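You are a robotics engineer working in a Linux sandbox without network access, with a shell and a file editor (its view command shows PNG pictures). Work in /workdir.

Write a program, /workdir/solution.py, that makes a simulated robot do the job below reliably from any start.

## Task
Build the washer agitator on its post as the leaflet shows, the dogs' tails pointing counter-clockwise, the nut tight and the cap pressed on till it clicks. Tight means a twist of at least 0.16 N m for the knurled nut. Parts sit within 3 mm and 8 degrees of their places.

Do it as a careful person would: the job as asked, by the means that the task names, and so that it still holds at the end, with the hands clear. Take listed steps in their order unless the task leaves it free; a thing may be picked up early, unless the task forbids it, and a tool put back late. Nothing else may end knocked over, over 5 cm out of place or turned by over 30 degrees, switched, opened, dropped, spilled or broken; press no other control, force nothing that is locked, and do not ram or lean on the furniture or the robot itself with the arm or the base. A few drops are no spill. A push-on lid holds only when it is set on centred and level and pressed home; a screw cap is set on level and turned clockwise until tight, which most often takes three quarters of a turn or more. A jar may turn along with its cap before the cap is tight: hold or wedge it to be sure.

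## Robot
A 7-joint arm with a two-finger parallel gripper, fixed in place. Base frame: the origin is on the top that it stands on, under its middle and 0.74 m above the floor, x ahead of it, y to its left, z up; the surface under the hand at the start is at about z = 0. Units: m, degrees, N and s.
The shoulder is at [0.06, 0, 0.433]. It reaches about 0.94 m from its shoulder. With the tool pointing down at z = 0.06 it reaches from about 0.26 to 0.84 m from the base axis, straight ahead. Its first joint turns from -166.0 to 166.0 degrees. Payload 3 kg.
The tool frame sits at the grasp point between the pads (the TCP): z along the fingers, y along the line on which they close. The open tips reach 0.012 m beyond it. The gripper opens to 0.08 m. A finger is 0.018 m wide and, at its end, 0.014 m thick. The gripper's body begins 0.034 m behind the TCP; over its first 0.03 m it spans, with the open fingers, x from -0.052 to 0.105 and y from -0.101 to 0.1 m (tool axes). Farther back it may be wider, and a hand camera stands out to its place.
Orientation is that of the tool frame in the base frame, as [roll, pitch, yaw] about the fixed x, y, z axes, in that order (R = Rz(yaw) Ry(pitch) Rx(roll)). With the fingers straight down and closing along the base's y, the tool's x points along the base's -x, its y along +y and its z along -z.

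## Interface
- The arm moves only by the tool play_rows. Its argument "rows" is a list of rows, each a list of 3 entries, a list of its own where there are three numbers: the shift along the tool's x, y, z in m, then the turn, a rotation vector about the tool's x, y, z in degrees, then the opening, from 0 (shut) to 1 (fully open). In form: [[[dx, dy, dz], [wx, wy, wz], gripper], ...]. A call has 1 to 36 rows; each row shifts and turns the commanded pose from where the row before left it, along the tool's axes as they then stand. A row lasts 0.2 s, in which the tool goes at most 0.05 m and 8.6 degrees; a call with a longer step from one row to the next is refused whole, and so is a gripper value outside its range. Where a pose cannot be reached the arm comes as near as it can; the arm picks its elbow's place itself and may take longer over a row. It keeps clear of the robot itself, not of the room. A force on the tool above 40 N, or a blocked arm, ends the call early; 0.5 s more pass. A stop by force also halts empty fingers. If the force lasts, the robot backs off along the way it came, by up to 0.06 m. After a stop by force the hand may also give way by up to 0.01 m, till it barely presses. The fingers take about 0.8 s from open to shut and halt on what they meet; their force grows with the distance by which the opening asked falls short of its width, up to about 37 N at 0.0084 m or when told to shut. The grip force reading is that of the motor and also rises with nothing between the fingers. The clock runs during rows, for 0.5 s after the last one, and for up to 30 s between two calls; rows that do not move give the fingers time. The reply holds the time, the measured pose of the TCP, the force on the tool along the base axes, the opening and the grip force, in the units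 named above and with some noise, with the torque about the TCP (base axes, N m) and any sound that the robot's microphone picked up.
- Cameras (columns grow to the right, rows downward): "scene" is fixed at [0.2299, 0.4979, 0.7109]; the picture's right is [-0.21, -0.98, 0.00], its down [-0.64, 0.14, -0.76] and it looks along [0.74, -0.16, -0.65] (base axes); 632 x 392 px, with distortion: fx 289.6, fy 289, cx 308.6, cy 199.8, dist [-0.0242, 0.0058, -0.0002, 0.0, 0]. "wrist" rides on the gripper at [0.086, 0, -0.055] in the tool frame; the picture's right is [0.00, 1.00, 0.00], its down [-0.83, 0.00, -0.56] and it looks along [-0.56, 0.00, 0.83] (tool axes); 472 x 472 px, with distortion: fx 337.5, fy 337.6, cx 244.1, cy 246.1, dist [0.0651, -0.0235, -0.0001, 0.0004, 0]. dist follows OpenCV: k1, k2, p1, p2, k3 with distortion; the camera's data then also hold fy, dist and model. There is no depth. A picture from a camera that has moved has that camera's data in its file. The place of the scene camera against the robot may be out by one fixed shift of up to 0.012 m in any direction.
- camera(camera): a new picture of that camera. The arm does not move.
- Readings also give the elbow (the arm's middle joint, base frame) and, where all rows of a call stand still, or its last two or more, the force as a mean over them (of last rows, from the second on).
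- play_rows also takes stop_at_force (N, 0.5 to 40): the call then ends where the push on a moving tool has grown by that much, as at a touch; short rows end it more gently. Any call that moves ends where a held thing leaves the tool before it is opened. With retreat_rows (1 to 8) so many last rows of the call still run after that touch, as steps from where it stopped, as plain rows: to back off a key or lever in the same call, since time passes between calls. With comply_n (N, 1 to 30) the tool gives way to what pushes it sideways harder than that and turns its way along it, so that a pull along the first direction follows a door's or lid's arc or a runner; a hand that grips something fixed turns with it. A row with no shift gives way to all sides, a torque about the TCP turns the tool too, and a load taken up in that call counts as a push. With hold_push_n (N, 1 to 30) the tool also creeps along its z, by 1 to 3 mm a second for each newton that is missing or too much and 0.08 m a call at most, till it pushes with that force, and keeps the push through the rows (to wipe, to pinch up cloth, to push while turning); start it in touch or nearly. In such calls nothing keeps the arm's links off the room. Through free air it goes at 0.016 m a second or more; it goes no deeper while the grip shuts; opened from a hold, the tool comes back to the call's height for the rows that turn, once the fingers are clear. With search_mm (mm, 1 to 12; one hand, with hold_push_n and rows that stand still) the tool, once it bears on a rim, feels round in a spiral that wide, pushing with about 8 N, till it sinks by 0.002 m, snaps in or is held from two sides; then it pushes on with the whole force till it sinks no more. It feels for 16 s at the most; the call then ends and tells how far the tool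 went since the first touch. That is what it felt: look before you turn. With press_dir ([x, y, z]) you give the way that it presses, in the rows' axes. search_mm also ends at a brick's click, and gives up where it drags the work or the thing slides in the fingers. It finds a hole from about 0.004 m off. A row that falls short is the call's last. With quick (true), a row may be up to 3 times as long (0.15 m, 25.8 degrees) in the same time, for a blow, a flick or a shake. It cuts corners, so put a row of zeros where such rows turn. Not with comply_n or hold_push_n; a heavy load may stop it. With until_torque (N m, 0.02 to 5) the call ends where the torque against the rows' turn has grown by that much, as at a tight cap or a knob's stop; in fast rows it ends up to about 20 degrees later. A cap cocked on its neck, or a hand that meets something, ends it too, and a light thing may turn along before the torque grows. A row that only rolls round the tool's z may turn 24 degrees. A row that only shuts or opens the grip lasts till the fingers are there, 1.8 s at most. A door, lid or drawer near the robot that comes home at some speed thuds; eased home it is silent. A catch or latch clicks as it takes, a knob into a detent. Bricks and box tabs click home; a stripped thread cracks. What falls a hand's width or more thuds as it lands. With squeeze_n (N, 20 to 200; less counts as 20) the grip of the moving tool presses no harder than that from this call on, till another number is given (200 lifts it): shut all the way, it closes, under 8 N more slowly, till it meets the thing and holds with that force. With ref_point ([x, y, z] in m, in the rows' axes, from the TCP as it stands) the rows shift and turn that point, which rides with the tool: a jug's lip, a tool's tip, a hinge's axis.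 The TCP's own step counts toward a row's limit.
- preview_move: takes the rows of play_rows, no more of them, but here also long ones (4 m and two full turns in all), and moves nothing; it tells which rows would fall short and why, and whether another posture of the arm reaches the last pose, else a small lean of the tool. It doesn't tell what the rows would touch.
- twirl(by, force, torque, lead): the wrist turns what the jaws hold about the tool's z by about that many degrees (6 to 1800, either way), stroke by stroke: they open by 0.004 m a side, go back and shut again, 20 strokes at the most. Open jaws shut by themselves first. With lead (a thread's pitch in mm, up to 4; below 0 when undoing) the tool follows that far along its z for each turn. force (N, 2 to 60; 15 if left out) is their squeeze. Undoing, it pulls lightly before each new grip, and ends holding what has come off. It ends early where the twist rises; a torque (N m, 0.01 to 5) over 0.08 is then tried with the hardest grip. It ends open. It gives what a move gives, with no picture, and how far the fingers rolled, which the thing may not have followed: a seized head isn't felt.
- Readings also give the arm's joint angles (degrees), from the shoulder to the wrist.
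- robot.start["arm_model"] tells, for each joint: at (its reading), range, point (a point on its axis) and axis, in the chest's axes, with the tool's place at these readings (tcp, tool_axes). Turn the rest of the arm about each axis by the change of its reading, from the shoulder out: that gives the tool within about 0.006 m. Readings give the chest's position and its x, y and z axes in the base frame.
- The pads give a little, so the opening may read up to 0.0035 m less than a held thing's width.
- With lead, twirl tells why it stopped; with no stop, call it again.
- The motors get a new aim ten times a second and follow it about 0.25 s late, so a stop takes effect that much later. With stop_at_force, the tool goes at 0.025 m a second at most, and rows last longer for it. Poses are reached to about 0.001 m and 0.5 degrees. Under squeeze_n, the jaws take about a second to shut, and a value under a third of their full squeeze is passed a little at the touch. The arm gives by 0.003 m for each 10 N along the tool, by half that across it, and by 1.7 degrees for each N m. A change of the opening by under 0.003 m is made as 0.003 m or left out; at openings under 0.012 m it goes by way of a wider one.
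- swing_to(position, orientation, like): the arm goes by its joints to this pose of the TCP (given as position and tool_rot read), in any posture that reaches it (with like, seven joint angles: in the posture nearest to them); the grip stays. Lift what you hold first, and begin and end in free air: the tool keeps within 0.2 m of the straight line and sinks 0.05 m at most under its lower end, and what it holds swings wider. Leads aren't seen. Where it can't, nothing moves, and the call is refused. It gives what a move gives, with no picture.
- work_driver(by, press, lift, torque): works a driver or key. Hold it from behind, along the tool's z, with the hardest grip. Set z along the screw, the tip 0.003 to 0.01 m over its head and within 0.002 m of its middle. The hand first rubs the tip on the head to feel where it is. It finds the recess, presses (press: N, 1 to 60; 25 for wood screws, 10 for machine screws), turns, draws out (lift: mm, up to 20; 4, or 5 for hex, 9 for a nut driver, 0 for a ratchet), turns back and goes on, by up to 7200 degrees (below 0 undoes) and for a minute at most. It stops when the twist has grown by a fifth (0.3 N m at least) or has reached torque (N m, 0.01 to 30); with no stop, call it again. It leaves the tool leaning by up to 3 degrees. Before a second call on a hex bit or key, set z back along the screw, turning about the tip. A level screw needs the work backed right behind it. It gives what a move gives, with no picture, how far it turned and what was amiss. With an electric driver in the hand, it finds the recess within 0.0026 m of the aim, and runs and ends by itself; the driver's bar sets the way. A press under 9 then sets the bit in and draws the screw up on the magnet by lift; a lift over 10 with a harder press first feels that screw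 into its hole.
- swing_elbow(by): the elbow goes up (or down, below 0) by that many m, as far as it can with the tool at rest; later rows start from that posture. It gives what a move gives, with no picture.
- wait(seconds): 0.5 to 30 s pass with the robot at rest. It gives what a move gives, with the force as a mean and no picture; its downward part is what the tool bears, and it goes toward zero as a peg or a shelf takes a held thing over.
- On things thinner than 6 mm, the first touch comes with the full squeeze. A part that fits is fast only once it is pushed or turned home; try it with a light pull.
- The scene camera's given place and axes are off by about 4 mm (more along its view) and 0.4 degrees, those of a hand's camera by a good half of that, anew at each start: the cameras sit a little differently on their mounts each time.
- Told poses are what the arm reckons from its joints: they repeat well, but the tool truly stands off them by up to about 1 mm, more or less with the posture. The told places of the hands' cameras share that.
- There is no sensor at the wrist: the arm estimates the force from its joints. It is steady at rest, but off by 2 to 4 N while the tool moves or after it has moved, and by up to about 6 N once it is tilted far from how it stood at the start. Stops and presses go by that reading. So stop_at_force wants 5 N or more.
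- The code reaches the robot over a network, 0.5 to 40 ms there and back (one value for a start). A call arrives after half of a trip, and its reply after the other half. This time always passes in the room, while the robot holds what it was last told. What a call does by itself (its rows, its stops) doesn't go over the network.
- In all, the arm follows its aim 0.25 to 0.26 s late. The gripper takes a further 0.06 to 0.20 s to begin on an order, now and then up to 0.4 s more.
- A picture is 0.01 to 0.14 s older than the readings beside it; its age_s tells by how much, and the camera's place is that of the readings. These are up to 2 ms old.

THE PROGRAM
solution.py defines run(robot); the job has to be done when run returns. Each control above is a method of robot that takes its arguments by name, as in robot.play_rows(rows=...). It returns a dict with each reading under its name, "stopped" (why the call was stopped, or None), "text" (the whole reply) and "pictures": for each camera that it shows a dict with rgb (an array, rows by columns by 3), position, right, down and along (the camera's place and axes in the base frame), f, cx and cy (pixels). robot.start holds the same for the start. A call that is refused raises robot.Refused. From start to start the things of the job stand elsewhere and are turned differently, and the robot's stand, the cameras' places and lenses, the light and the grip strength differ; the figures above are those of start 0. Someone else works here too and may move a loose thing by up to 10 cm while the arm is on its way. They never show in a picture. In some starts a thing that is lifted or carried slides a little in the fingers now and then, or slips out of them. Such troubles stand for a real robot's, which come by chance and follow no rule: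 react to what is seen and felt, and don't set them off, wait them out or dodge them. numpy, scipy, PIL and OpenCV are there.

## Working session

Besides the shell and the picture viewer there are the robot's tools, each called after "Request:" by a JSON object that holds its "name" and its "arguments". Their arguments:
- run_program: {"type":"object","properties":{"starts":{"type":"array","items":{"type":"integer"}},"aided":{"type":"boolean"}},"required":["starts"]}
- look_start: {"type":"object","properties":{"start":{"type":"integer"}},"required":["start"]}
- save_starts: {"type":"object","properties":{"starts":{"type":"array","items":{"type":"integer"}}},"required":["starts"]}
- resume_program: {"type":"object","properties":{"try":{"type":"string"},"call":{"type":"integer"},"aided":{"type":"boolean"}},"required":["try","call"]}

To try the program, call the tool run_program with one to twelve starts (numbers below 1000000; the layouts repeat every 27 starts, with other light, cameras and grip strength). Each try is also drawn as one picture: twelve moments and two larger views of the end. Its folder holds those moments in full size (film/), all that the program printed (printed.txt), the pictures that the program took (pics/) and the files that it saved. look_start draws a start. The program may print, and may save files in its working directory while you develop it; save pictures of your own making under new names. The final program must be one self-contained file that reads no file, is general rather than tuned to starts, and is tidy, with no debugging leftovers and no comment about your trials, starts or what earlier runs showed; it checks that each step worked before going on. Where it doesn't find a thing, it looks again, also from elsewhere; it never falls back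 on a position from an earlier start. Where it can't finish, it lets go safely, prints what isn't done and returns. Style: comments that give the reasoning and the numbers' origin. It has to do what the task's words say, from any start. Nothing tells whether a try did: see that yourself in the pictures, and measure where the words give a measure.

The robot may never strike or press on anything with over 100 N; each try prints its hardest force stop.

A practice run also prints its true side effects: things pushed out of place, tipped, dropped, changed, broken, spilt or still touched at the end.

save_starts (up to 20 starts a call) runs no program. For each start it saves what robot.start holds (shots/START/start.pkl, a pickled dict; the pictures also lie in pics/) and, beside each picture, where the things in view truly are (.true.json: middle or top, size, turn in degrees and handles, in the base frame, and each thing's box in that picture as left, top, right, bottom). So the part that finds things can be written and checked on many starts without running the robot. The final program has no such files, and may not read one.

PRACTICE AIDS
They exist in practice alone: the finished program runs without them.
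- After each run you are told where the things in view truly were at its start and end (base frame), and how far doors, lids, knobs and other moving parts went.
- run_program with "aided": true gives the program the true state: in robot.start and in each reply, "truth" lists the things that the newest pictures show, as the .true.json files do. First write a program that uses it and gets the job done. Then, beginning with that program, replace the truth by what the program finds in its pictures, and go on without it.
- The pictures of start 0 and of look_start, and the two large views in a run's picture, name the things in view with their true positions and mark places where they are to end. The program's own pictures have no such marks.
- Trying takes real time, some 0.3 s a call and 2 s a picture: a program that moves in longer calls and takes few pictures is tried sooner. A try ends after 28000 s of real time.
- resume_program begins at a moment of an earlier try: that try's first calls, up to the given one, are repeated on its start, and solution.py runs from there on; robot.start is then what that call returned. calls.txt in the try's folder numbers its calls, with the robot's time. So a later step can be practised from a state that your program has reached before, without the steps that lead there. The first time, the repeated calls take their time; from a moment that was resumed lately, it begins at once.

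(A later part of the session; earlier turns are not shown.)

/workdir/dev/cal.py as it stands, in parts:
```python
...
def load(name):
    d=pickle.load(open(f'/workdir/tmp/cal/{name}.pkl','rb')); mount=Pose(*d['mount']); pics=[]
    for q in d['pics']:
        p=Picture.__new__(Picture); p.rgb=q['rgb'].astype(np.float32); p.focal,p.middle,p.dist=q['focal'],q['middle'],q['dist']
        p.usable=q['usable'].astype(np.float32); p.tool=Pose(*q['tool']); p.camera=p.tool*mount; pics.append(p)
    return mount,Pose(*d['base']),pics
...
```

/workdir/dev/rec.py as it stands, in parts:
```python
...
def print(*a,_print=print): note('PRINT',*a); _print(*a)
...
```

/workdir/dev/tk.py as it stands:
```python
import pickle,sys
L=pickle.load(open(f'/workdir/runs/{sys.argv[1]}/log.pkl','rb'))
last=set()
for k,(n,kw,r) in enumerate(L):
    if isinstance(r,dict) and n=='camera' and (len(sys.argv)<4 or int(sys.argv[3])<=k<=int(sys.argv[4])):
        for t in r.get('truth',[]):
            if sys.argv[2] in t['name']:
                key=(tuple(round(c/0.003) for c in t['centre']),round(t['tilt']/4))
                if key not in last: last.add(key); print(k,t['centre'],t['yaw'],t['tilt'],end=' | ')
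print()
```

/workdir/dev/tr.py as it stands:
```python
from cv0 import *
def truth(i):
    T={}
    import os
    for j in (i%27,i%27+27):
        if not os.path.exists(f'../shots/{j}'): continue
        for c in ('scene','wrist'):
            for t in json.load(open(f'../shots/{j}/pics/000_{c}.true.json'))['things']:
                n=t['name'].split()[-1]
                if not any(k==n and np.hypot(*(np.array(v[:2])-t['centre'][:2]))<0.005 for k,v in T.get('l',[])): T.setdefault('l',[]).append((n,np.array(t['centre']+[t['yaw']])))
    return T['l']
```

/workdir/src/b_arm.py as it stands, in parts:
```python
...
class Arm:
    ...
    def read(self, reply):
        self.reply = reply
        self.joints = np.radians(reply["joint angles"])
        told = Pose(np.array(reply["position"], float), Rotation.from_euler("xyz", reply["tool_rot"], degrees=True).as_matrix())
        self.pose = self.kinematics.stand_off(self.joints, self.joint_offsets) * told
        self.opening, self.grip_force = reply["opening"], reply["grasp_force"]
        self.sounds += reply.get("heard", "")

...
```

```bash
cd /workdir/dev; python3 - <<'E'
import pickle,numpy as np
L=pickle.load(open('/workdir/runs/043_start114/log.pkl','rb')); last=None
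for k,(n,kw,r) in enumerate(L):
    if isinstance(r,str) or 'truth' not in r: continue
    for t in r['truth']:
        if 'dog' in t['name'] and t['centre'][1]<-0.55 and t['centre']!=last: last=t['centre']; print(k,t['centre'],t['yaw'])
E
grep -n "TROUBLE in pick" -B12 ../runs/043_start114/notes.txt | cut -c1-200 | head -64;  python3 tk.py 043_start114 "ratchet cam" | cut -c1-500
```

```text
0 [0.619, -0.601, 0.006] -66.0
208 [0.635, -0.663, 0.006] -98.0
304-  #201 swing 0  t306.4 p[629.7 -566.3 173.3] F[-0.2, 1.6, 2.5] o80.1 g0.0 [-40, 62, 0, 65, -44, 47, -86] 
305- L122 #202 et dog m1.00 p[612.2 -603.8 0.2] yaw-66.9 lean0.0 d[-3.3 -2.1 -0.0] r[-0.  -0.  23.1] postures 1.00 0.68 0.68 0.91
306-  #203 swing 0  t309.8 p[610.2 -587.7 77.1] F[0.1, 0.2, -0.7] o80.1 g0.0 [-46, 72, -1, 59, -4, 34, -163] 
307- L123 #204 et dog m1.00 p[612.2 -603.5 0.2] yaw-66.7 lean0.0 d[-3.2 -3.4 -0.0] r[ 0.  -0.  23.3] postures 1.00 0.51 0.53 0.84
308-relocate ratchet dog 
309-pick ratchet dog 
310-  grip cost 0.8 heading -67 tilt 35
311-  #205 play_ 1  t314.9 p[610.0 -587.4 77.3] F[0.0, 0.1, -0.5] o45.1 g0.1  
312-  #206 swing 0  t317.1 p[603.5 -564.6 74.1] F[-0.6, 3.2, 0.0] o45.1 g0.0 [-49, 67, 0, 74, -63, 11, -103] 
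313- L124 #207 et dog m1.00 p[612.2 -603.9 0.2] yaw-66.7 lean0.0 d[0.4 -0.2 -0.0] r[0. 0. 0.]
314-  #208 play_ 18 {'stop_at_force': 8} t321.3 p[618.8 -601.6 16.6] F[-1.7, 1.1, 0.7] o45.1 g0.1  
315- L125 #209 et dog m0.04 p[612.4 -603.9 0.2] yaw-66.8 lean0.0 d[0.0 0.2 0.0] r[-0.  -0.  -0.1]
316:TROUBLE in pick: the ratchet dog is not where it was
3 [0.601, -0.288, 0.017] 42.0 0 | 58 [0.626, -0.276, 0.058] 42.0 0 | 63 [0.439, -0.325, 0.178] -45.0 0 | 75 [0.529, -0.145, 0.017] 27.0 0 | 100 [0.547, -0.165, 0.058] 26.0 0 | 108 [0.438, -0.325, 0.107] 45.0 0 | 111 [0.439, -0.326, 0.077] 45.0 0 | 115 [0.438, -0.325, 0.077] 45.0 0 | 
```

```bash
cd /workdir/dev; grep -n "TROUBLE in set_on\|TROUBLE in hover" -B12 ../runs/043_start114/notes.txt | cut -c1-200 | head -30; sed -n 317,350p ../runs/043_start114/notes.txt | cut -c1-170
cat > t55.py <<'E'
# all moves by the other person in logged runs: from, to, radius from the shoulder axis
import pickle,glob,numpy as np,sys
for d in sorted(glob.glob('/workdir/runs/0[34]*_start*')):
    try: n=open(d+'/notes.txt').read()
    except: continue
    if 'is not where it was' not in n: continue
    L=pickle.load(open(d+'/log.pkl','rb'))
    if 'truth' not in L[0][2]: continue
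    prev={}; grip=0; lastgrip=-99; first=None; out=[]
    for k,(nm,kw,r) in enumerate(L):
        if isinstance(r,str): continue
        if 'grasp_force' in r and r['grasp_force']>5: lastgrip=k
        cur=[t for t in r.get('truth',[]) if t['foot_top_z'][0]<0.001 and 'leaf' not in t['name']]
        known=prev
        for t in cur:
            c=np.array(t['centre'][:2]); ks=known.setdefault(t['name'],[])
            dist=min([np.linalg.norm(c-x) for x in ks],default=9)
            if dist>0.004:
                if ks and k-lastgrip>4 and dist<0.11 and k>14:
                    x=min(ks,key=lambda x:np.linalg.norm(c-x)); out.append('%s#%d %.0f r%.0f>%.0f'%(t['name'][-4:],k,dist*1000,np.hypot(x[0]-0.06,x[1])*1000,np.hypot(c[0]-0.06,c[1])*1000))
                ks.append(c)
    print(d[-9:],*out[:4])
E
python3 t55.py | cut -c1-150
```

```text
74-  #56 play_ 1  t86.6 p[602.4 -287.5 33.9] F[-1.2, 1.5, 2.9] o22.0 g27.2  
75-  #57 play_ 7  t88.5 p[627.5 -275.1 74.8] F[0.7, 0.2, 0.9] o22.0 g27.3  
76- L28 #58 et cam m0.91 p[625.9 -276.0 41.9] yaw41.9 lean0.2 d[-0.1 -0.3 0.8] r[0.1 0.7 0.2]
77-  #59 swing 0  t90.2 p[627.4 -275.6 219.9] F[-0.3, -0.5, 0.6] o22.0 g26.2 [-16, 50, -2, 76, -28, 89, -35] 
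78-  #60 swing 0  t92.0 p[439.8 -327.1 219.6] F[0.8, -2.4, -0.9] o22.0 g26.8 [-45, 35, 0, 101, 10, 88, 11] 
79-  #61 swing 0  t92.8 p[440.2 -327.3 195.2] F[-0.2, -0.8, -2.6] o22.0 g27.5 [-45, 38, 0, 100, 11, 86, 10] 
80-set_on 
81-  #62 play_ 4 {'stop_at_force': 8} t94.1 p[440.1 -327.2 195.3] F[-0.4, -0.6, -2.7] o22.0 g26.7  
82- L29 #63 et cam m0.82 p[439.2 -325.4 162.2] yaw-45.1 lean0.0 d[-0.1 -0.0 -0.3] r[0.1 0.1 0. ]
83- L30 #63 base m0.85 p[438.8 -325.3 0.1] yaw-45.2 lean0.0 d[0.0 0.1 -0.1] r[-0.  -0.  -0.1]
84-  #64 play_ 3  t95.4 p[440.1 -327.2 195.3] F[-0.4, -0.7, -2.8] o22.0 g26.6  
85-  #65 play_ 18 {'stop_at_force': 8} t99.3 p[439.4 -325.6 127.5] F[0.6, -1.8, -1.3] o21.8 g26.6  stopped in row 17: TOUCH
86:TROUBLE in set_on: a move was cut short (stopped in row 17: the force on the tool changed by as much as was asked; the commanded pose now lies on the row's line, as far along as the tool got)
TROUBLE in relocate: the ratchet dog is not where it was
TROUBLE in install: the ratchet dog is not where it was
PRINT Fitting the ratchet dog: the ratchet dog is not where it was.
install ratchet dog  
empty_hand
  #210 play_ 8  t323.5 p[603.3 -564.9 73.7] F[-0.7, -0.5, -1.2] o45.1 g0.0  
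  #211 play_ 1  t324.6 p[603.2 -564.8 74.0] F[-1.1, -0.8, 0.0] o80.1 g0.0  
  #212 play_ 1  t325.3 p[603.2 -564.8 73.9] F[-1.1, -0.8, 0.1] o80.1 g0.2  
resume_on_post ratchet dog
  #213 swing 0  t327.8 p[473.4 -304.1 167.9] F[0.8, 0.6, 0.6] o80.1 g0.1 [-27, 30, -2, 120, -34, 56, -33] 
 L126 #214 et cam m0.78 p[438.0 -325.7 60.2] yaw45.6 lean0.0 d[-0.8 0.3 0.0] r[ 0.  -0.   0.7]
 L127 #214 et dog m1.00 p[457.9 -305.7 64.2] yaw44.6 lean0.0 d[0.2 0.1 -0.0] r[-0.   0.  -0.3]
 L128 #214 et dog m0.57 p[414.3 -307.2 64.2] yaw136.7 lean0.0 d[1.8 3.7 0.0] r[-0.   0.   1.7]
 L129 #214 et dog m1.00 p[418.2 -345.4 64.2] yaw-133.9 lean0.0 d[-0.1 0.0 -0.0] r[-0.   0.   1.2]
 L130 #214 et dog m1.00 p[457.8 -345.7 64.2] yaw-44.0 lean0.0 d[0.1 -0.1 -0.0] r[-0.   0.   1.1]
survey_again
  #215 swing 0  t329.8 p[438.0 -325.1 400.3] F[2.1, 1.6, -1.0] o80.1 g0.0 [-34, -6, -7, 131, -1, 56, 1] 
  #216 swing 0  t332.9 p[438.4 -325.5 400.0] F[0.9, -0.2, -2.6] o80.1 g0.0 [-38, -6, -3, 131, 0, 56, 105] 
  #218 swing 0  t335.1 p[438.5 -325.2 399.6] F[1.3, -0.8, -1.5] o80.1 g0.0 [-34, -6, -6, 131, -1, 56, 45] 
  #220 swing 0  t337.3 p[438.4 -325.3 399.9] F[-1.8, 0.2, 0.0] o80.1 g0.1 [-38, -6, -2, 131, 0, 55, -15] 
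  #222 swing 0  t339.4 p[438.5 -325.3 399.7] F[0.2, -0.1, -0.2] o80.1 g0.0 [-35, -6, -6, 131, -1, 56, -74] 
  #224 swing 0  t341.6 p[438.3 -325.5 399.5] F[-0.3, 0.3, -0.2] o80.1 g0.1 [-38, -6, -3, 131, 0, 56, -135] 
  #226 swing 0  t343.7 p[438.4 -325.4 399.7] F[-1.5, 0.1, 0.9] o80.1 g0.1 [-34, -6, -7, 131, -1, 55, -195] 
  parts eper[631 -467]  dog[636 -667] uger[311 -243] cap[370 -84]  nut[438 -125]
inspect ratchet dog
  #228 swing 0  t349.9 p[615.3 -632.6 173.6] F[-1.2, -0.4, 1.4] o80.1 g0.1 [-51, 63, 2, 69, -27, 16, -146] 
 L131 #229 et dog m1.00 p[627.8 -662.4 0.2] yaw-97.7 lean0.0 d[-3.5 1.9 -0.0] r[-0.  -0.  -7.7] postures 1.00 0.85 0.81 0.89
  #230 swing 0  t351.9 p[614.0 -629.3 68.2] F[-0.5, 1.6, 1.1] o80.1 g0.1 [-51, 79, 2, 55, -32, 14, -143] 
 L132 #231 et dog m1.00 p[627.6 -662.7 0.2] yaw-97.8 lean0.0 d[-3.7 1.8 -0.0] r[-0.  -0.  -7.8] postures 1.00 0.66 0.67 0.87
relocate ratchet dog 
TROUBLE in relocate: there is no way to grip the ratchet dog
TROUBLE in install: there is no way to grip the ratchet dog
PRINT Fitting the ratchet dog: there is no way to grip the ratchet dog.
install ratchet dog  
0_start21  dog#170 52 r659>680
1_start23
1_start24  dog#131 49 r651>603  dog#132 4 r603>599  dog#133 9 r599>589  nut#158 47 r1061>1093
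2_start23  dog#401 61 r454>473
3_start25
3_start26
5_start26  cam#27 69 r569>523
6_start54  cam#53 51 r731>757  cam#55 18 r757>766
6_start55  dog#83 90 r675>744
6_start56  cam#54 52 r339>294
6_start57 uger#300 51 r281>296 uger#302 17 r296>303
6_start61  dog#138 62 r643>653  dog#140 31 r653>660
7_start66  cam#53 60 r481>431  cam#55 15 r431>420
7_start67
7_start69  dog#127 66 r699>691
9_start67
9_start73  cam#53 29 r639>619  cam#54 11 r619>611  cam#55 17 r611>600
9_start74 ring#27 44 r666>710 ring#29 31 r710>741
9_start75  dog#113 57 r622>588
9_start77  nut#256 95 r458>440
9_start78  dog#172 58 r743>753
9_start79 ring#27 22 r701>697 ring#29 54 r697>687
0_start66 ring#27 8 r542>548 ring#28 5 r548>550 ring#29 49 r550>582
1_start84  cam#55 56 r617>629  cam#56 5 r629>630  cam#57 7 r630>632
1_start85  cam#55 49 r815>793  cam#57 19 r793>784
1_start89 ring#27 47 r433>387 ring#29 31 r387>356
1_start92  dog#140 79 r569>599
_start100 ring#29 79 r619>586
_start104  nut#249 56 r458>514  nut#251 42 r514>556
_start105  dog#109 52 r554>606
_start106  dog#106 69 r533>475
_start111  dog#251 35 r583>596
_start113 ring#29 47 r275>241 ring#31 36 r241>219
_start114  dog#208 64 r821>878
```

```bash
cd /workdir/dev; cat > t56.py <<'E'
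from mod import *
rng=np.random.default_rng(0)
W={'bearing ring':7,'ratchet cam':6,'ratchet dog':2.5,'dog keeper':1,'spiral auger':1,'knurled nut':1.5,'agitator cap':1}; tot=sum(W.values())+7.5
now={'bearing ring':.857,'ratchet cam':.863,'ratchet dog':.853,'dog keeper':.858,'spiral auger':.885,'knurled nut':.858,'agitator cap':.857}
drag={'bearing ring':.88,'ratchet cam':.887,'ratchet dog':.865,'dog keeper':.887,'spiral auger':.9,'knurled nut':.87,'agitator cap':.88}
a=b=0; per={}
for i in range(54,81):
    f=glob.glob(f'/workdir/runs/03[679]_start{i}/log.pkl')[0]; T=pickle.load(open(f,'rb'))[0][2]['truth']
    for t in T:
        if t['name'] not in W: continue
        th=rng.uniform(0,6.283,4000); d=rng.uniform(.05,.1,4000); r=np.hypot(t['centre'][0]-.06+d*np.cos(th),t['centre'][1]+d*np.sin(th))
        w=0.45*W[t['name']]/tot/27; p=per.setdefault(t['name'],[0,0]); p[0]+=w*np.mean(r>now[t['name']]); p[1]+=w*np.mean(r>drag[t['name']])
for k,v in per.items(): print(k,np.round(np.array(v)*100,2))
print(np.sum(list(per.values()),0)*100)
E
python3 t56.py; python3 - <<'E'
import pickle
L=pickle.load(open('/workdir/runs/043_start114/log.pkl','rb'))
for k in (62,64,65,66,67): 
    r=L[k][2]; print(k,r.get('wrist_force'),r.get('ft_torque'),r.get('position'),r.get('heard'),[ (t['centre'],t['yaw'],t['tilt']) for t in r.get('truth',[]) if 'cam' in t['name']])
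E
```

```text
bearing ring [0.11 0.03]
ratchet cam [0.37 0.14]
ratchet dog [0.7 0.5]
dog keeper [0.05 0.02]
spiral auger [0. 0.]
knurled nut [0. 0.]
agitator cap [0.04 0.03]
[1.2771 0.7207]
62 [-0.4, -0.6, -2.7] [0.07, 0.09, -0.14] [0.4401, -0.3272, 0.1953] None [([0.439, -0.325, 0.178], -45.0, 0)]
64 [-0.4, -0.7, -2.8] [0.09, 0.11, -0.14] [0.4401, -0.3272, 0.1953] None [([0.439, -0.325, 0.178], -45.0, 0)]
65 [0.6, -1.8, -1.3] [0.13, 0.12, -0.2] [0.4394, -0.3256, 0.1275] None [([0.438, -0.324, 0.104], -48.0, 0)]
66 [1.7, -1.5, -1.2] [-0.02, 0.09, -0.02] [0.4394, -0.3257, 0.1866] None [([0.439, -0.324, 0.164], -48.0, 0)]
67 [0.7, -0.5, -1.3] [-0.06, 0.02, -0.11] [0.4394, -0.3258, 0.2194] None [([0.439, -0.324, 0.196], -48.0, 0)]
```

```bash
cd /workdir; ls; wc -l src/*; cat dev/build.sh; ls runs 2>/dev/null | tail -5
```

```text
__pycache__
dev
pics
runs
shots
solution.py
src
start0
tmp
  112 src/a_head.py
  336 src/b_arm.py
  144 src/c_picture.py
  192 src/d_fit.py
  149 src/e_parts.py
  316 src/f_bench.py
  544 src/g_job.py
 1793 total
#!/bin/bash
# usage: build.sh [extra files] -> solution.py
cd /workdir; cat src/[a-y]_*.py "$@" > solution.py; python3 -m py_compile solution.py && wc -l solution.py
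043_start112
043_start113
043_start114
043_start115
043_start95
```

```bash
cd /workdir; cat src/g_job.py
```

```text
# ---------------------------------------------------------------------------------------------
# The hand: gripping, carrying and letting go
# ---------------------------------------------------------------------------------------------

STAND_OFF = 0.07  # this far back along the fingers, a part lies in the middle of the hand camera's picture
TOUCH = 6  # N; the force reading is off by up to 4 N in a move


def backed(pose, by=STAND_OFF):
    return pose.shifted(-by * pose.R[:, 2])


@dataclass
class Grip:
    """A way to hold a part: the tool's pose in the part's frame, the width between the pads, and the
    opening with which the fingers come down round the part."""
    tool: Pose
    width: float
    room: float
    cost: float = 0.0

    def approach(self, pose):
        return Approach([backed(pose * self.tool), pose * self.tool], self.cost, label=self)


def finger_depth(tilt):
    """How far the fingers' lowest corner lies under the TCP."""
    return 0.009 * abs(np.sin(tilt)) + 0.012 * np.cos(tilt)


def grip_on(kind, heading, tilt, cost=0.0, short=0.0):
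    """A grip with the fingers' lowest corner 2 mm over what lies under them, `short` of the part's middle."""
    middle, width = np.array(kind.middle), kind.width
    if kind.across and abs(np.cos(heading)) < 0.9:
        middle, width = middle / 7, kind.across  # a dog's round head holds; its tapered tail would be squeezed out
    elif kind in (RING, CAM, KEEPER):
        short = max(short, 0.002)  # the hand's body then passes the post with more room
    elif kind is DOG and 0 <= tilt < 25 * DEG:
        short = max(short, 0.003)  # a steep finger would else reach the short stop pin of the next dog
    place = middle - short * level(heading) + UP * (kind.finger_floor + 0.002 + finger_depth(tilt))
    return Grip(Pose(place, hand_axes(heading, tilt)), width, min(kind.width + 0.018, FULL_OPENING), cost)


def all_grips(kind):
    """The grips that serve to move a part about on the table."""
    headings = [(heading, 0) for heading in HEADINGS]
    if kind.across:
        headings = [(side + skew * DEG, abs(skew) / 10) for side in (0, np.pi) for skew in (0, -12, 12)]
        headings += [(side + skew * DEG, abs(skew) / 20) for side in (-np.pi / 2, np.pi / 2) for skew in range(-45, 46, 15)]
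    grips = [grip_on(kind, heading, tilt * DEG, cost) for heading, cost in headings for tilt in (0, 20, 35, 48)]
    # The arm reaches farthest with the hand tilted by 41 degrees. The pads then reach 15 mm beyond the TCP,
    # but only 6 mm at half a dog's height.
    return grips + [grip_on(kind, heading, 41 * DEG, cost + short / 0.003, short) for heading, cost in headings
                    for short in ((0, 0.004) if kind.across else (0, 0.004, 0.008))]


def cramped(grip):
    """The grip made higher and narrower, for a part that lies close to other things."""
    return replace(grip, tool=grip.tool.raised(0.003), room=grip.room - 0.010)


def righting_grips(kind):
    """Grips from which the hand can tilt by 70 degrees, so as to roll a fallen part over its edge. On the table
    the hand's body allows tilts up to 48 degrees, and the camera those down to -30."""
    return [grip_on(kind, heading, (45 if np.cos(heading) * kind.roll > 0 else -25) * DEG) for heading in (0, np.pi)]


class Hand:
    def __init__(self, arm, bench):
        self.arm, self.bench = arm, bench
        self.part = None  # the part between the fingers
        self.held = None  # its pose in the tool frame
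        self.gripped = None  # the same, as it was when the fingers had shut
        self.source = None  # the pose from which it was taken
        self.failed = []  # tool poses at which a grip came to nothing

    @property
    def holding(self):
        return self.part is not None and self.arm.grip_force > 10 and self.arm.opening > 0.005

    @property
    def foot(self):
        """The held part's pose, from the arm's readings."""
        return self.arm.pose * self.held

    def tool_for(self, pose):
        """The tool's pose that puts the held part at this pose; a round part may keep its turn."""
        if not self.part.kind.period:
            pose = Pose.upright(pose.p, (self.arm.aim * self.held).yaw)
        return pose * self.held.inverse()

    def plan_pick(self, part, grips, pose=None, skip=()):
        def has_failed(tool):
            return any(np.linalg.norm(tool.p - other.p) < 0.01 and np.linalg.norm(turn_vector(tool.R @ other.R.T)) < 20 * DEG
                       for other in self.failed)

        approaches = [grip.approach(pose or part.pose) for grip in grips]
        approaches = [approach for approach in approaches if not has_failed(approach.poses[-1])]
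        return self.arm.choose(approaches, grips[0].room, [part, *skip]) if approaches else None

    def check_place(self, part):
        """Measures a loose part from close by; it may have been moved since it was last seen."""
        kind = part.kind
        ranges = (0.004, 0.004, TINY, TINY, TINY, 12 * DEG if kind.period else TINY)
        pose, match = locate(self.arm.look(), kind, part.pose, ranges, [self.bench.base])
        if match < GOOD_MATCH:
            raise Trouble(f"the {kind.name} is not where it was")
        self.bench.put(part, pose)

    def grasp(self, part, approach):
        arm, kind, grip = self.arm, part.kind, approach.label
        arm.set_opening(grip.room)
        arm.travel(approach)
        self.check_place(part)
        self.failed.append(part.pose * grip.tool)
        arm.move(backed(part.pose * grip.tool), part.pose * grip.tool, step=0.005, stop_at_force=TOUCH + 2)
        if distance_to_line(arm.room.clouds["stand"], (arm.pose * arm.mount).p, part.pose.p) > 0.02:
            self.check_place(part)  # unless the robot's own plate is in the camera's way
        held = arm.pose.inverse() * part.pose
        arm.set_opening(0.0)
        if abs(arm.opening - grip.width) > 0.005:
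            raise Trouble(f"the fingers did not close on the {kind.name}")
        self.failed.pop()
        self.bench.forget(part)
        self.part, self.held, self.gripped, self.source = part, held, held, part.pose
        arm.load = kind.cylinders(held)

    def pick(self, part, approach):
        """The shutting fingers shift the part a little, and turn one that is gripped askew square to the pads."""
        arm, askew = self.arm, approach.label.width < part.kind.width
        self.grasp(part, approach)
        self.lift_off_post()
        arm.move(arm.aim.raised(0.012), backed(arm.aim.raised(0.012), 0.04), step=0.012)
        if not self.measure(shift=0.0025, twist=50 * DEG if askew else 8 * DEG) and not askew:
            raise Trouble(f"the {part.kind.name} can't be made out in the hand")

    def lift_off_post(self):
        if self.bench.over_base(self.foot.p):
            self.arm.move(self.arm.aim.raised(max(POST_TIP + 0.012 - self.foot.p[2], 0)), step=0.005, stop_at_force=12)

    def measure(self, picture=None, shift=0.0004, twist=2 * DEG):
        """Finds the part in the hand again, and tells whether it could be made out. It may have slid down the
        pads or turned on them; `shift` and `twist` say how far it may have moved in the level plane."""
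        picture = picture or self.arm.look()
        kind, tool = self.part.kind, picture.tool
        self.check_hold()
        frame = Pose.upright(tool.p, heading_and_tilt(tool.R)[0])
        twist = 8 * DEG if kind is CAM else twist if kind.period else TINY  # the cam turns easily on its round hub
        guess, best = tool * self.held, 0.0
        # First near its last pose; then as far as it can go without falling, which is about the pads' length.
        # The wide search has to be clearly better than the narrow one.
        for sunk, ranges, least in ((0.0, (shift, shift, 0.004, 1 * DEG, 6 * DEG, twist), FAIR_MATCH),
                                    (0.009, (0.005, shift, 0.015, 1 * DEG, 25 * DEG, twist), SURE_MATCH)):
            if best < SURE_MATCH:
                pose, match = locate(picture, kind, guess.raised(-sunk), ranges, [self.bench.base, *self.bench.stack], frame.raised(-sunk))
                if match > max(least, best + 0.2):
                    self.held, best = tool.inverse() * pose, match
        self.part.pose, self.arm.load = tool * self.held, kind.cylinders(self.held)
        return best > 0

    def check_hold(self):
        if not self.holding:
            raise Trouble(f"the {self.part.kind.name} has slipped out of the fingers")

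    def check_grip(self):
        """A part may slide by half of what the pads covered. Across, and in their tilt, the fingers and
        the hand's body have only a few millimetres to spare at the post."""
        kind, now, then = self.part.kind, self.held.inverse(), self.gripped.inverse()
        covered = kind.height - kind.finger_floor - 0.002
        if (abs(now.p[2] - then.p[2]) > covered / 2 or level_distance(now.p, then.p) > 0.004
                or abs(turn_vector(then.R.T @ now.R)[1]) > 7 * DEG):
            raise Trouble(f"the {kind.name} has slid in the fingers")

    def lower(self, pose, beyond=0.002, force=TOUCH, step=0.004):
        """Lowers the held part to a little under this pose, or until it meets this force, and tells whether
        it has. Then the push is taken off, or else the hand would spring down when it opens."""
        arm = self.arm
        touched = arm.play(between(arm.aim, self.tool_for(pose.raised(-beyond)), step), stop_at_force=force)
        if arm.pose.p[2] > arm.aim.p[2] + 0.0007:
            arm.play([arm.aim.at_height(arm.pose.p[2])])
        return bool(touched)

    def let_go(self):
        arm = self.arm
        if arm.asked_opening == 0:
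            arm.set_opening(min(arm.opening + 0.010, FULL_OPENING))
        arm.load, self.part = (), None
        arm.move(backed(arm.aim) if arm.is_clear(backed(arm.aim)) else arm.aim.raised(STAND_OFF), step=0.012)
        arm.set_opening(FULL_OPENING)

    def put_down(self, poses):
        """Sets the held part on the table, at the best of these poses."""
        arm, bench, part = self.arm, self.bench, self.part
        tools = [pose * self.held.inverse() for pose in poses]
        approach = arm.choose([Approach([tool.raised(0.04), tool, backed(tool)], label=pose)
                               for tool, pose in zip(tools, poses)], arm.opening + 0.012)
        if approach is None:
            raise Trouble(f"there is no way to set the {part.kind.name} down")
        arm.travel(approach)
        self.check_hold()
        touched = self.lower(approach.label, 0.008)
        self.check_hold()
        if not touched:
            arm.move(approach.poses[0])
            raise Trouble(f"there is nothing under the {part.kind.name}")
        bench.loose.append(part)
        bench.put(part, approach.label)
        self.let_go()

    def put_aside(self):
        """Gets rid of the held part, which may sit badly in the fingers: back where it came from if that is
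        near, or on a free place, or else straight down. The hand stands as it did when it took the part."""
        self.held = self.gripped
        places = [[Pose.upright(spot, yaw) for yaw in HEADINGS[::2]] for spot in self.bench.free_spots(self.part)]
        if not self.bench.over_base(self.source.p):
            places.insert(0 if level_distance(self.foot.p, self.source.p) < 0.06 else len(places), [self.source])
        for poses in places:
            if self.holding:
                with suppress(Trouble):
                    return self.put_down(poses)
        if self.holding:
            self.lower(self.foot.at_height(0))
        self.let_go()

    def relocate(self, part, final_grips):
        """Moves a part to a free place, turned so that it can be taken with one of the final grips."""
        kind = part.kind
        pick = self.plan_pick(part, all_grips(kind)) or self.plan_pick(part, [cramped(grip) for grip in all_grips(kind)])
        if pick is None:
            self.failed.clear()  # those grips get another chance
            raise Trouble(f"there is no way to grip the {kind.name}")
        options = []
        for spot in self.bench.free_spots(part):
            for yaw in HEADINGS[::2]:
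                pose = Pose.upright(spot, yaw)
                down = self.plan_pick(part, [pick.label], pose)
                again = down and (self.plan_pick(part, final_grips, pose) if kind.across else down)
                if again:
                    options.append((down.cost + again.cost, pose))
            if options:
                self.pick(part, pick)
                self.put_down([pose for _, pose in sorted(options, key=lambda option: option[0])[:2]])
                return
        raise Trouble(f"there is no free place for the {kind.name}")

    def take(self, part, grips):
        """Picks a part up with one of these grips; or, if none of them can reach it, moves it to where one can.
        Tells whether it is in the hand."""
        approach = self.plan_pick(part, grips)
        if approach is None:
            self.relocate(part, grips)
        else:
            self.pick(part, approach)
        return approach is not None

    def roll_over(self):
        """Sets the held part down rolled by 70 degrees about its y axis; it tips the rest of the way by itself."""
        tilt = heading_and_tilt(self.arm.aim.R)[1]
        tilt -= np.sign(tilt) * 70 * DEG
        self.put_down([Pose(spot + UP * (finger_depth(tilt) + 0.003), hand_axes(heading, tilt)) * self.held
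                       for spot in self.bench.free_spots(self.part) for heading in HEADINGS[::2]])


# ---------------------------------------------------------------------------------------------
# The job
# ---------------------------------------------------------------------------------------------

TRIES = 8  # for each step
NUT_TWIST = 0.28  # N m; 0.16 is asked for, and the arm's reading of it may be off by 0.1
NUT_PITCH = 1.25  # mm, as for an M8 thread
NUT_TRAVEL = 0.0075  # from where the nut meets the thread down to the auger


class Job:
    def __init__(self, robot):
        self.arm = Arm(robot)
        self.bench = Bench(self.arm)
        self.hand = Hand(self.arm, self.bench)

    def run(self):
        arm, bench = self.arm, self.bench
        try:
            self.keep_trying("Looking over the table", lambda attempt: bench.survey())
            for count, kind in enumerate(STEPS, 1):
                self.keep_trying(f"Fitting the {kind.name}", lambda attempt: self.install(kind, count, attempt))
            print("The agitator is built.")
        except Trouble as trouble:
            print(f"Stopped: {trouble}. Not done: {', '.join(kind.name for kind in STEPS[len(bench.stack):])}.")
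            with suppress(Trouble):
                self.empty_hand()
        if arm.is_clear(arm.aim.raised(0.05)):
            with suppress(Trouble):
                arm.move(arm.aim.raised(0.05))

    def keep_trying(self, name, step):
        for attempt in range(TRIES):
            self.arm.variety = 0.5 * attempt
            try:
                return step(attempt)
            except Trouble as trouble:
                print(f"{name}: {trouble}.")
        raise Trouble(f"{name.lower()} failed {TRIES} times")

    def install(self, kind, count, attempt):
        """Brings the stack up to `count` parts. After a trouble the hand is emptied and the part is sought anew,
        first on the post and then on the table."""
        bench = self.bench
        if attempt:
            self.empty_hand()
            self.resume_on_post(kind)
            if len(bench.stack) < count:
                bench.survey_again(thorough=attempt % 3 == 0)
        while len(bench.stack) < count:
            self.fetch(kind)
            self.set_on(self.carry_to_post())

    def empty_hand(self):
        """Sets down what the hand still holds, and draws it clear."""
        bench, hand = self.bench, self.hand
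        if hand.holding:
            with suppress(Trouble):
                hand.lift_off_post()
            if not bench.over_base(hand.foot.p) or hand.foot.p[2] > POST_TIP:  # what is fast on the post stays there
                return hand.put_aside()
        with suppress(Trouble):  # the way back may lie beyond the arm's reach
            hand.let_go()
        self.arm.set_opening(FULL_OPENING)

    def resume_on_post(self, kind):
        """Finishes the setting of a part that was left on the post, if there is one."""
        bench, hand = self.bench, self.hand
        if kind is DOG:
            parts = self.count_dogs()
        else:  # whether the nut is tight or the cap has clicked doesn't show in a picture
            parts = [part for part in [bench.find_on_post(kind)] if part and (kind in (NUT, CAP) or not self.accept(part))]
        for part in parts[:1]:
            approach = hand.plan_pick(part, self.setting_grips(kind), skip=[bench.base, *bench.stack])
            if approach:
                hand.grasp(part, approach)
                self.set_on(self.nearest_seat(part))
            elif kind is not DOG:  # a dog may still be taken off with another grip
                raise Trouble(f"there is no way to grip the {kind.name} on the post")

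    # Places

    def seats(self, kind):
        """The poses that a part of this kind may end in."""
        bench = self.bench
        if kind is DOG:
            pins = [self.support(DOG).pose * pin for pin in PINS]
            return [pin for pin in pins if all(level_distance(pin.p, thing.pose.p) > 0.01 for thing in bench.stack)]
        yaws = np.arange(4) * 90 * DEG if kind is CAM else HEADINGS
        return [bench.base.pose * Pose.upright(UP * kind.seat, yaw) for yaw in yaws]

    def nearest_seat(self, part):
        return min(self.seats(part.kind), key=lambda seat: level_distance(seat.p, part.pose.p) + 0.001 * abs(wrap(seat.yaw - part.pose.yaw)))

    def accept(self, part):
        """Counts a part as fitted if it is in its place, and tells whether it is. The task allows 3 mm and
        8 degrees; a part that is caught on something is 6 mm or more off. None can sink below its seat."""
        seat = self.nearest_seat(part)
        off = seat.inverse() * part.pose
        in_place = (np.hypot(*off.p[:2]) < 0.0022 and off.p[2] < 0.003 and off.lean < 5 * DEG
                    and (not part.kind.period or abs(off.yaw) < 5 * DEG))
        if in_place:
            self.bench.add_to_stack(part, seat)
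        return in_place

    def count_dogs(self):
        """Counts the dogs anew, since a finger may have nudged an earlier one. Gives those that lie askew on their pins."""
        dogs = self.bench.find_dogs()
        for dog in [thing for thing in self.bench.stack if thing.kind is DOG]:
            self.bench.forget(dog)
        return [dog for dog in dogs if not self.accept(dog)]

    def support(self, kind):
        """What a part of this kind is lined up with."""
        return self.bench.stack[STEPS.index(CAM)] if kind is DOG else self.bench.base

    def plan_setting(self, kind, tool):
        """The best way to bring a part, with the tool at this pose in its frame, down onto one of its seats."""
        bench, approaches = self.bench, []
        for seat in self.seats(kind):
            approaches.append(Approach([seat.at_height(POST_TIP + 0.020) * tool, seat * tool, backed(seat * tool)], label=seat))
        return self.arm.choose(approaches, kind.width + 0.008, skip=[bench.base, *bench.stack])

    def setting_grips(self, kind):
        """The grips with which a part of this kind can be brought to its place. Grips that lie a period
        apart need the same moves there. A dog is gripped with the camera toward the post."""
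        period, grips = kind.period or 15 * DEG, []
        for rank, tilt in enumerate(np.radians(kind.tilts)):
            for heading in [np.pi] if kind is DOG else HEADINGS[:round(period / (15 * DEG))]:
                plan = self.plan_setting(kind, grip_on(kind, heading, tilt).tool)
                if plan:
                    grips += [grip_on(kind, heading + k * period, tilt, 0.3 * rank + plan.cost)
                              for k in range(round(2 * np.pi / period))]
        if not grips:
            raise Trouble(f"there is no way to bring the {kind.name} to its place")
        return grips

    def fetch(self, kind):
        """Takes a part of this kind, gripped so that it can be set in its place."""
        arm, bench, hand = self.arm, self.bench, self.hand
        if not bench.lying_about(kind):
            raise Trouble(f"no {kind.name} is to be seen")
        part = min(bench.lying_about(kind),
                   key=lambda thing: level_distance(thing.pose.p, bench.base.pose.p) + arm.variety * arm.chance.random() / 4)
        for _ in range(8):  # moving it aside and righting it take up to five rounds
            bench.inspect(part)
            if part.kind.roll:
                if hand.take(part, righting_grips(part.kind)):
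                    hand.roll_over()
            elif hand.take(part, self.setting_grips(kind)):
                return
        raise Trouble(f"the {kind.name} can't be gripped the right way")

    def carry_to_post(self):
        """Brings the held part over its seat, which it gives."""
        hand, kind = self.hand, self.hand.part.kind
        hand.check_grip()
        approach = self.plan_setting(kind, hand.held.inverse())
        if approach is None:
            raise Trouble(f"there is no way to bring the {kind.name} to its place")
        self.arm.travel(approach)
        self.arm.sounds = ""
        return approach.label

    # Setting

    def hover(self, place, seen, height):
        """Brings the part in line with its seat, with its foot at this height. The part and its support are
        then measured in one picture, so that the camera's and the arm's own errors drop out. `place` is the
        seat in the support's frame, and `seen` the support's pose. Gives that pose as it is seen from here."""
        arm, bench, hand = self.arm, self.bench, self.hand
        goal, support = hand.tool_for((seen * place).at_height(height)), self.support(hand.part.kind)
        arm.move(arm.aim.at_height(max(arm.aim.p[2], goal.p[2])), goal, step=0.005, stop_at_force=TOUCH + 2)
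        picture = arm.look()
        if not hand.measure(picture) and height > POST_TIP + 0.005:  # lower down, the post may hide a dog
            raise Trouble(f"the {hand.part.kind.name} can't be made out in the hand")
        hand.check_grip()
        others = [thing for thing in (bench.base, *bench.stack, hand.part) if thing is not support]
        pose, match = locate(picture, support.kind, support.pose, (0.003, 0.003, 0.001, TINY, TINY, 6 * DEG), others)
        if match > FAIR_MATCH:
            seen = pose
        arm.move(hand.tool_for((seen * place).at_height(height)))
        return seen

    def feel_in(self):
        """Lets the part, which bears on a rim, feel round for the way in and go down it. A search that runs
        out of time leaves the arm pushing, with its aim about 5 mm under the tool."""
        arm = self.arm
        if not arm.play([arm.aim] * 4, hold_push_n=10, search_mm=2.5, press_dir=(arm.aim.R.T @ -UP).tolist()):
            arm.play([arm.aim.raised(0.006)] * 3)
            arm.aim = arm.pose

    def set_on(self, seat):
        """Lowers the held part to its seat, fixes it there, lets go and looks whether it has stayed."""
        arm, bench, hand = self.arm, self.bench, self.hand
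        part, kind, count = hand.part, hand.part.kind, len(bench.stack)
        seen = support = self.support(kind).pose
        place = support.inverse() * seat
        if hand.foot.p[2] > POST_TIP + 0.005:
            seen = self.hover(place, seen, hand.foot.p[2])
        for attempt in range(3):
            if attempt or hand.foot.p[2] > kind.entry:
                seen = self.hover(place, seen, kind.entry + 0.004)
            if {NUT: self.screw_on, CAP: self.press_on}.get(kind, self.slide_on)(seen * place, attempt):
                break
        else:
            raise Trouble(f"the {kind.name} does not go down to its place")
        if kind.period:
            self.true_up(Pose(seen.p, support.R) * place)
        hand.let_go()
        if kind is DOG:
            self.count_dogs()
        else:
            ranges = (0.002, 0.002, 0.008, TINY, TINY, 6 * DEG if kind.period else TINY)
            part.pose, match = locate(arm.look(), kind, seen * place, ranges, [bench.base, *bench.stack])
            if match > GOOD_MATCH:
                self.accept(part)
        if len(bench.stack) <= count:
            raise Trouble(f"the {kind.name} has not stayed in its place")

    def true_up(self, seat):
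        """The cam can turn by 5 degrees either way on the post, and a dog that slides onto its pin takes it
        along. This steers the held part back to the middle of that play. The arm stops up to 1 mm short of
        its aim, so what is left is added to the aim again."""
        for _ in range(4):
            off = seat.inverse() * self.hand.foot
            beside = off.p[1] if self.hand.part.kind is DOG else 0.0
            if abs(beside) > 0.0005 or abs(off.yaw) > 1.2 * DEG:
                self.arm.play([seat * Pose.upright([0, -0.8 * beside, 0], -off.yaw) * seat.inverse() * self.arm.aim] * 3)

    def is_down(self, seat):
        """Whatever a part can catch on lies 6 mm or more over its seat, and beside its pin a dog is 9 mm off."""
        foot = self.hand.foot.p
        return foot[2] < seat.p[2] + 0.0025 and level_distance(foot, seat.p) < 0.0045

    def slide_on(self, seat, attempt):
        """A retry turns the part by half of the play of the cam's square bore."""
        self.hand.lower(seat * Pose.upright([0, 0, 0], (0, 2.5, -2.5)[attempt] * DEG))
        if not self.is_down(seat):
            self.feel_in()
        self.hand.measure()
        return self.is_down(seat)

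    def press_on(self, seat, attempt):
        """The cap snaps over its last millimetre with about 10 N. The arm gives by 9 mm under 30 N."""
        hand = self.hand
        if not self.slide_on(seat, attempt):
            return False
        hand.lower(hand.foot, beyond=0.011, force=30 if attempt else 20, step=0.001)
        hand.measure()
        return self.is_down(seat) and ("snap" in self.arm.sounds or "click" in self.arm.sounds)

    def screw_on(self, seat, attempt):
        arm = self.arm
        if not self.slide_on(seat.raised(NUT_TRAVEL), attempt):
            return False
        for _ in range(6):  # a call gives two to three of the six turns
            stopped = arm.call("twirl", by=1800, force=20, torque=NUT_TWIST, lead=NUT_PITCH)
            arm.aim, arm.asked_opening = arm.pose, arm.opening
            if stopped and self.nut_is_tight():
                return True
        raise Trouble("the nut does not get tight")

    def nut_is_tight(self):
        """The twist is read at rest, where the reading is steady. The arm gives by 1.7 degrees for each
        N m and the pads by more, so a step of 0.8 degrees adds about 0.15 N m to a nut that holds."""
        arm = self.arm
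        arm.set_opening(0.0)
        slack, tight = arm.reply["ft_torque"][2], False
        for _ in range(8):
            if not tight:
                arm.play([arm.aim * Pose.upright([0, 0, 0], 0.8 * DEG)] * 3)
                tight = abs(arm.reply["ft_torque"][2] - slack) > NUT_TWIST
        arm.set_opening(NUT.width + 0.012)
        return tight


def run(robot):
    Job(robot).run()
```

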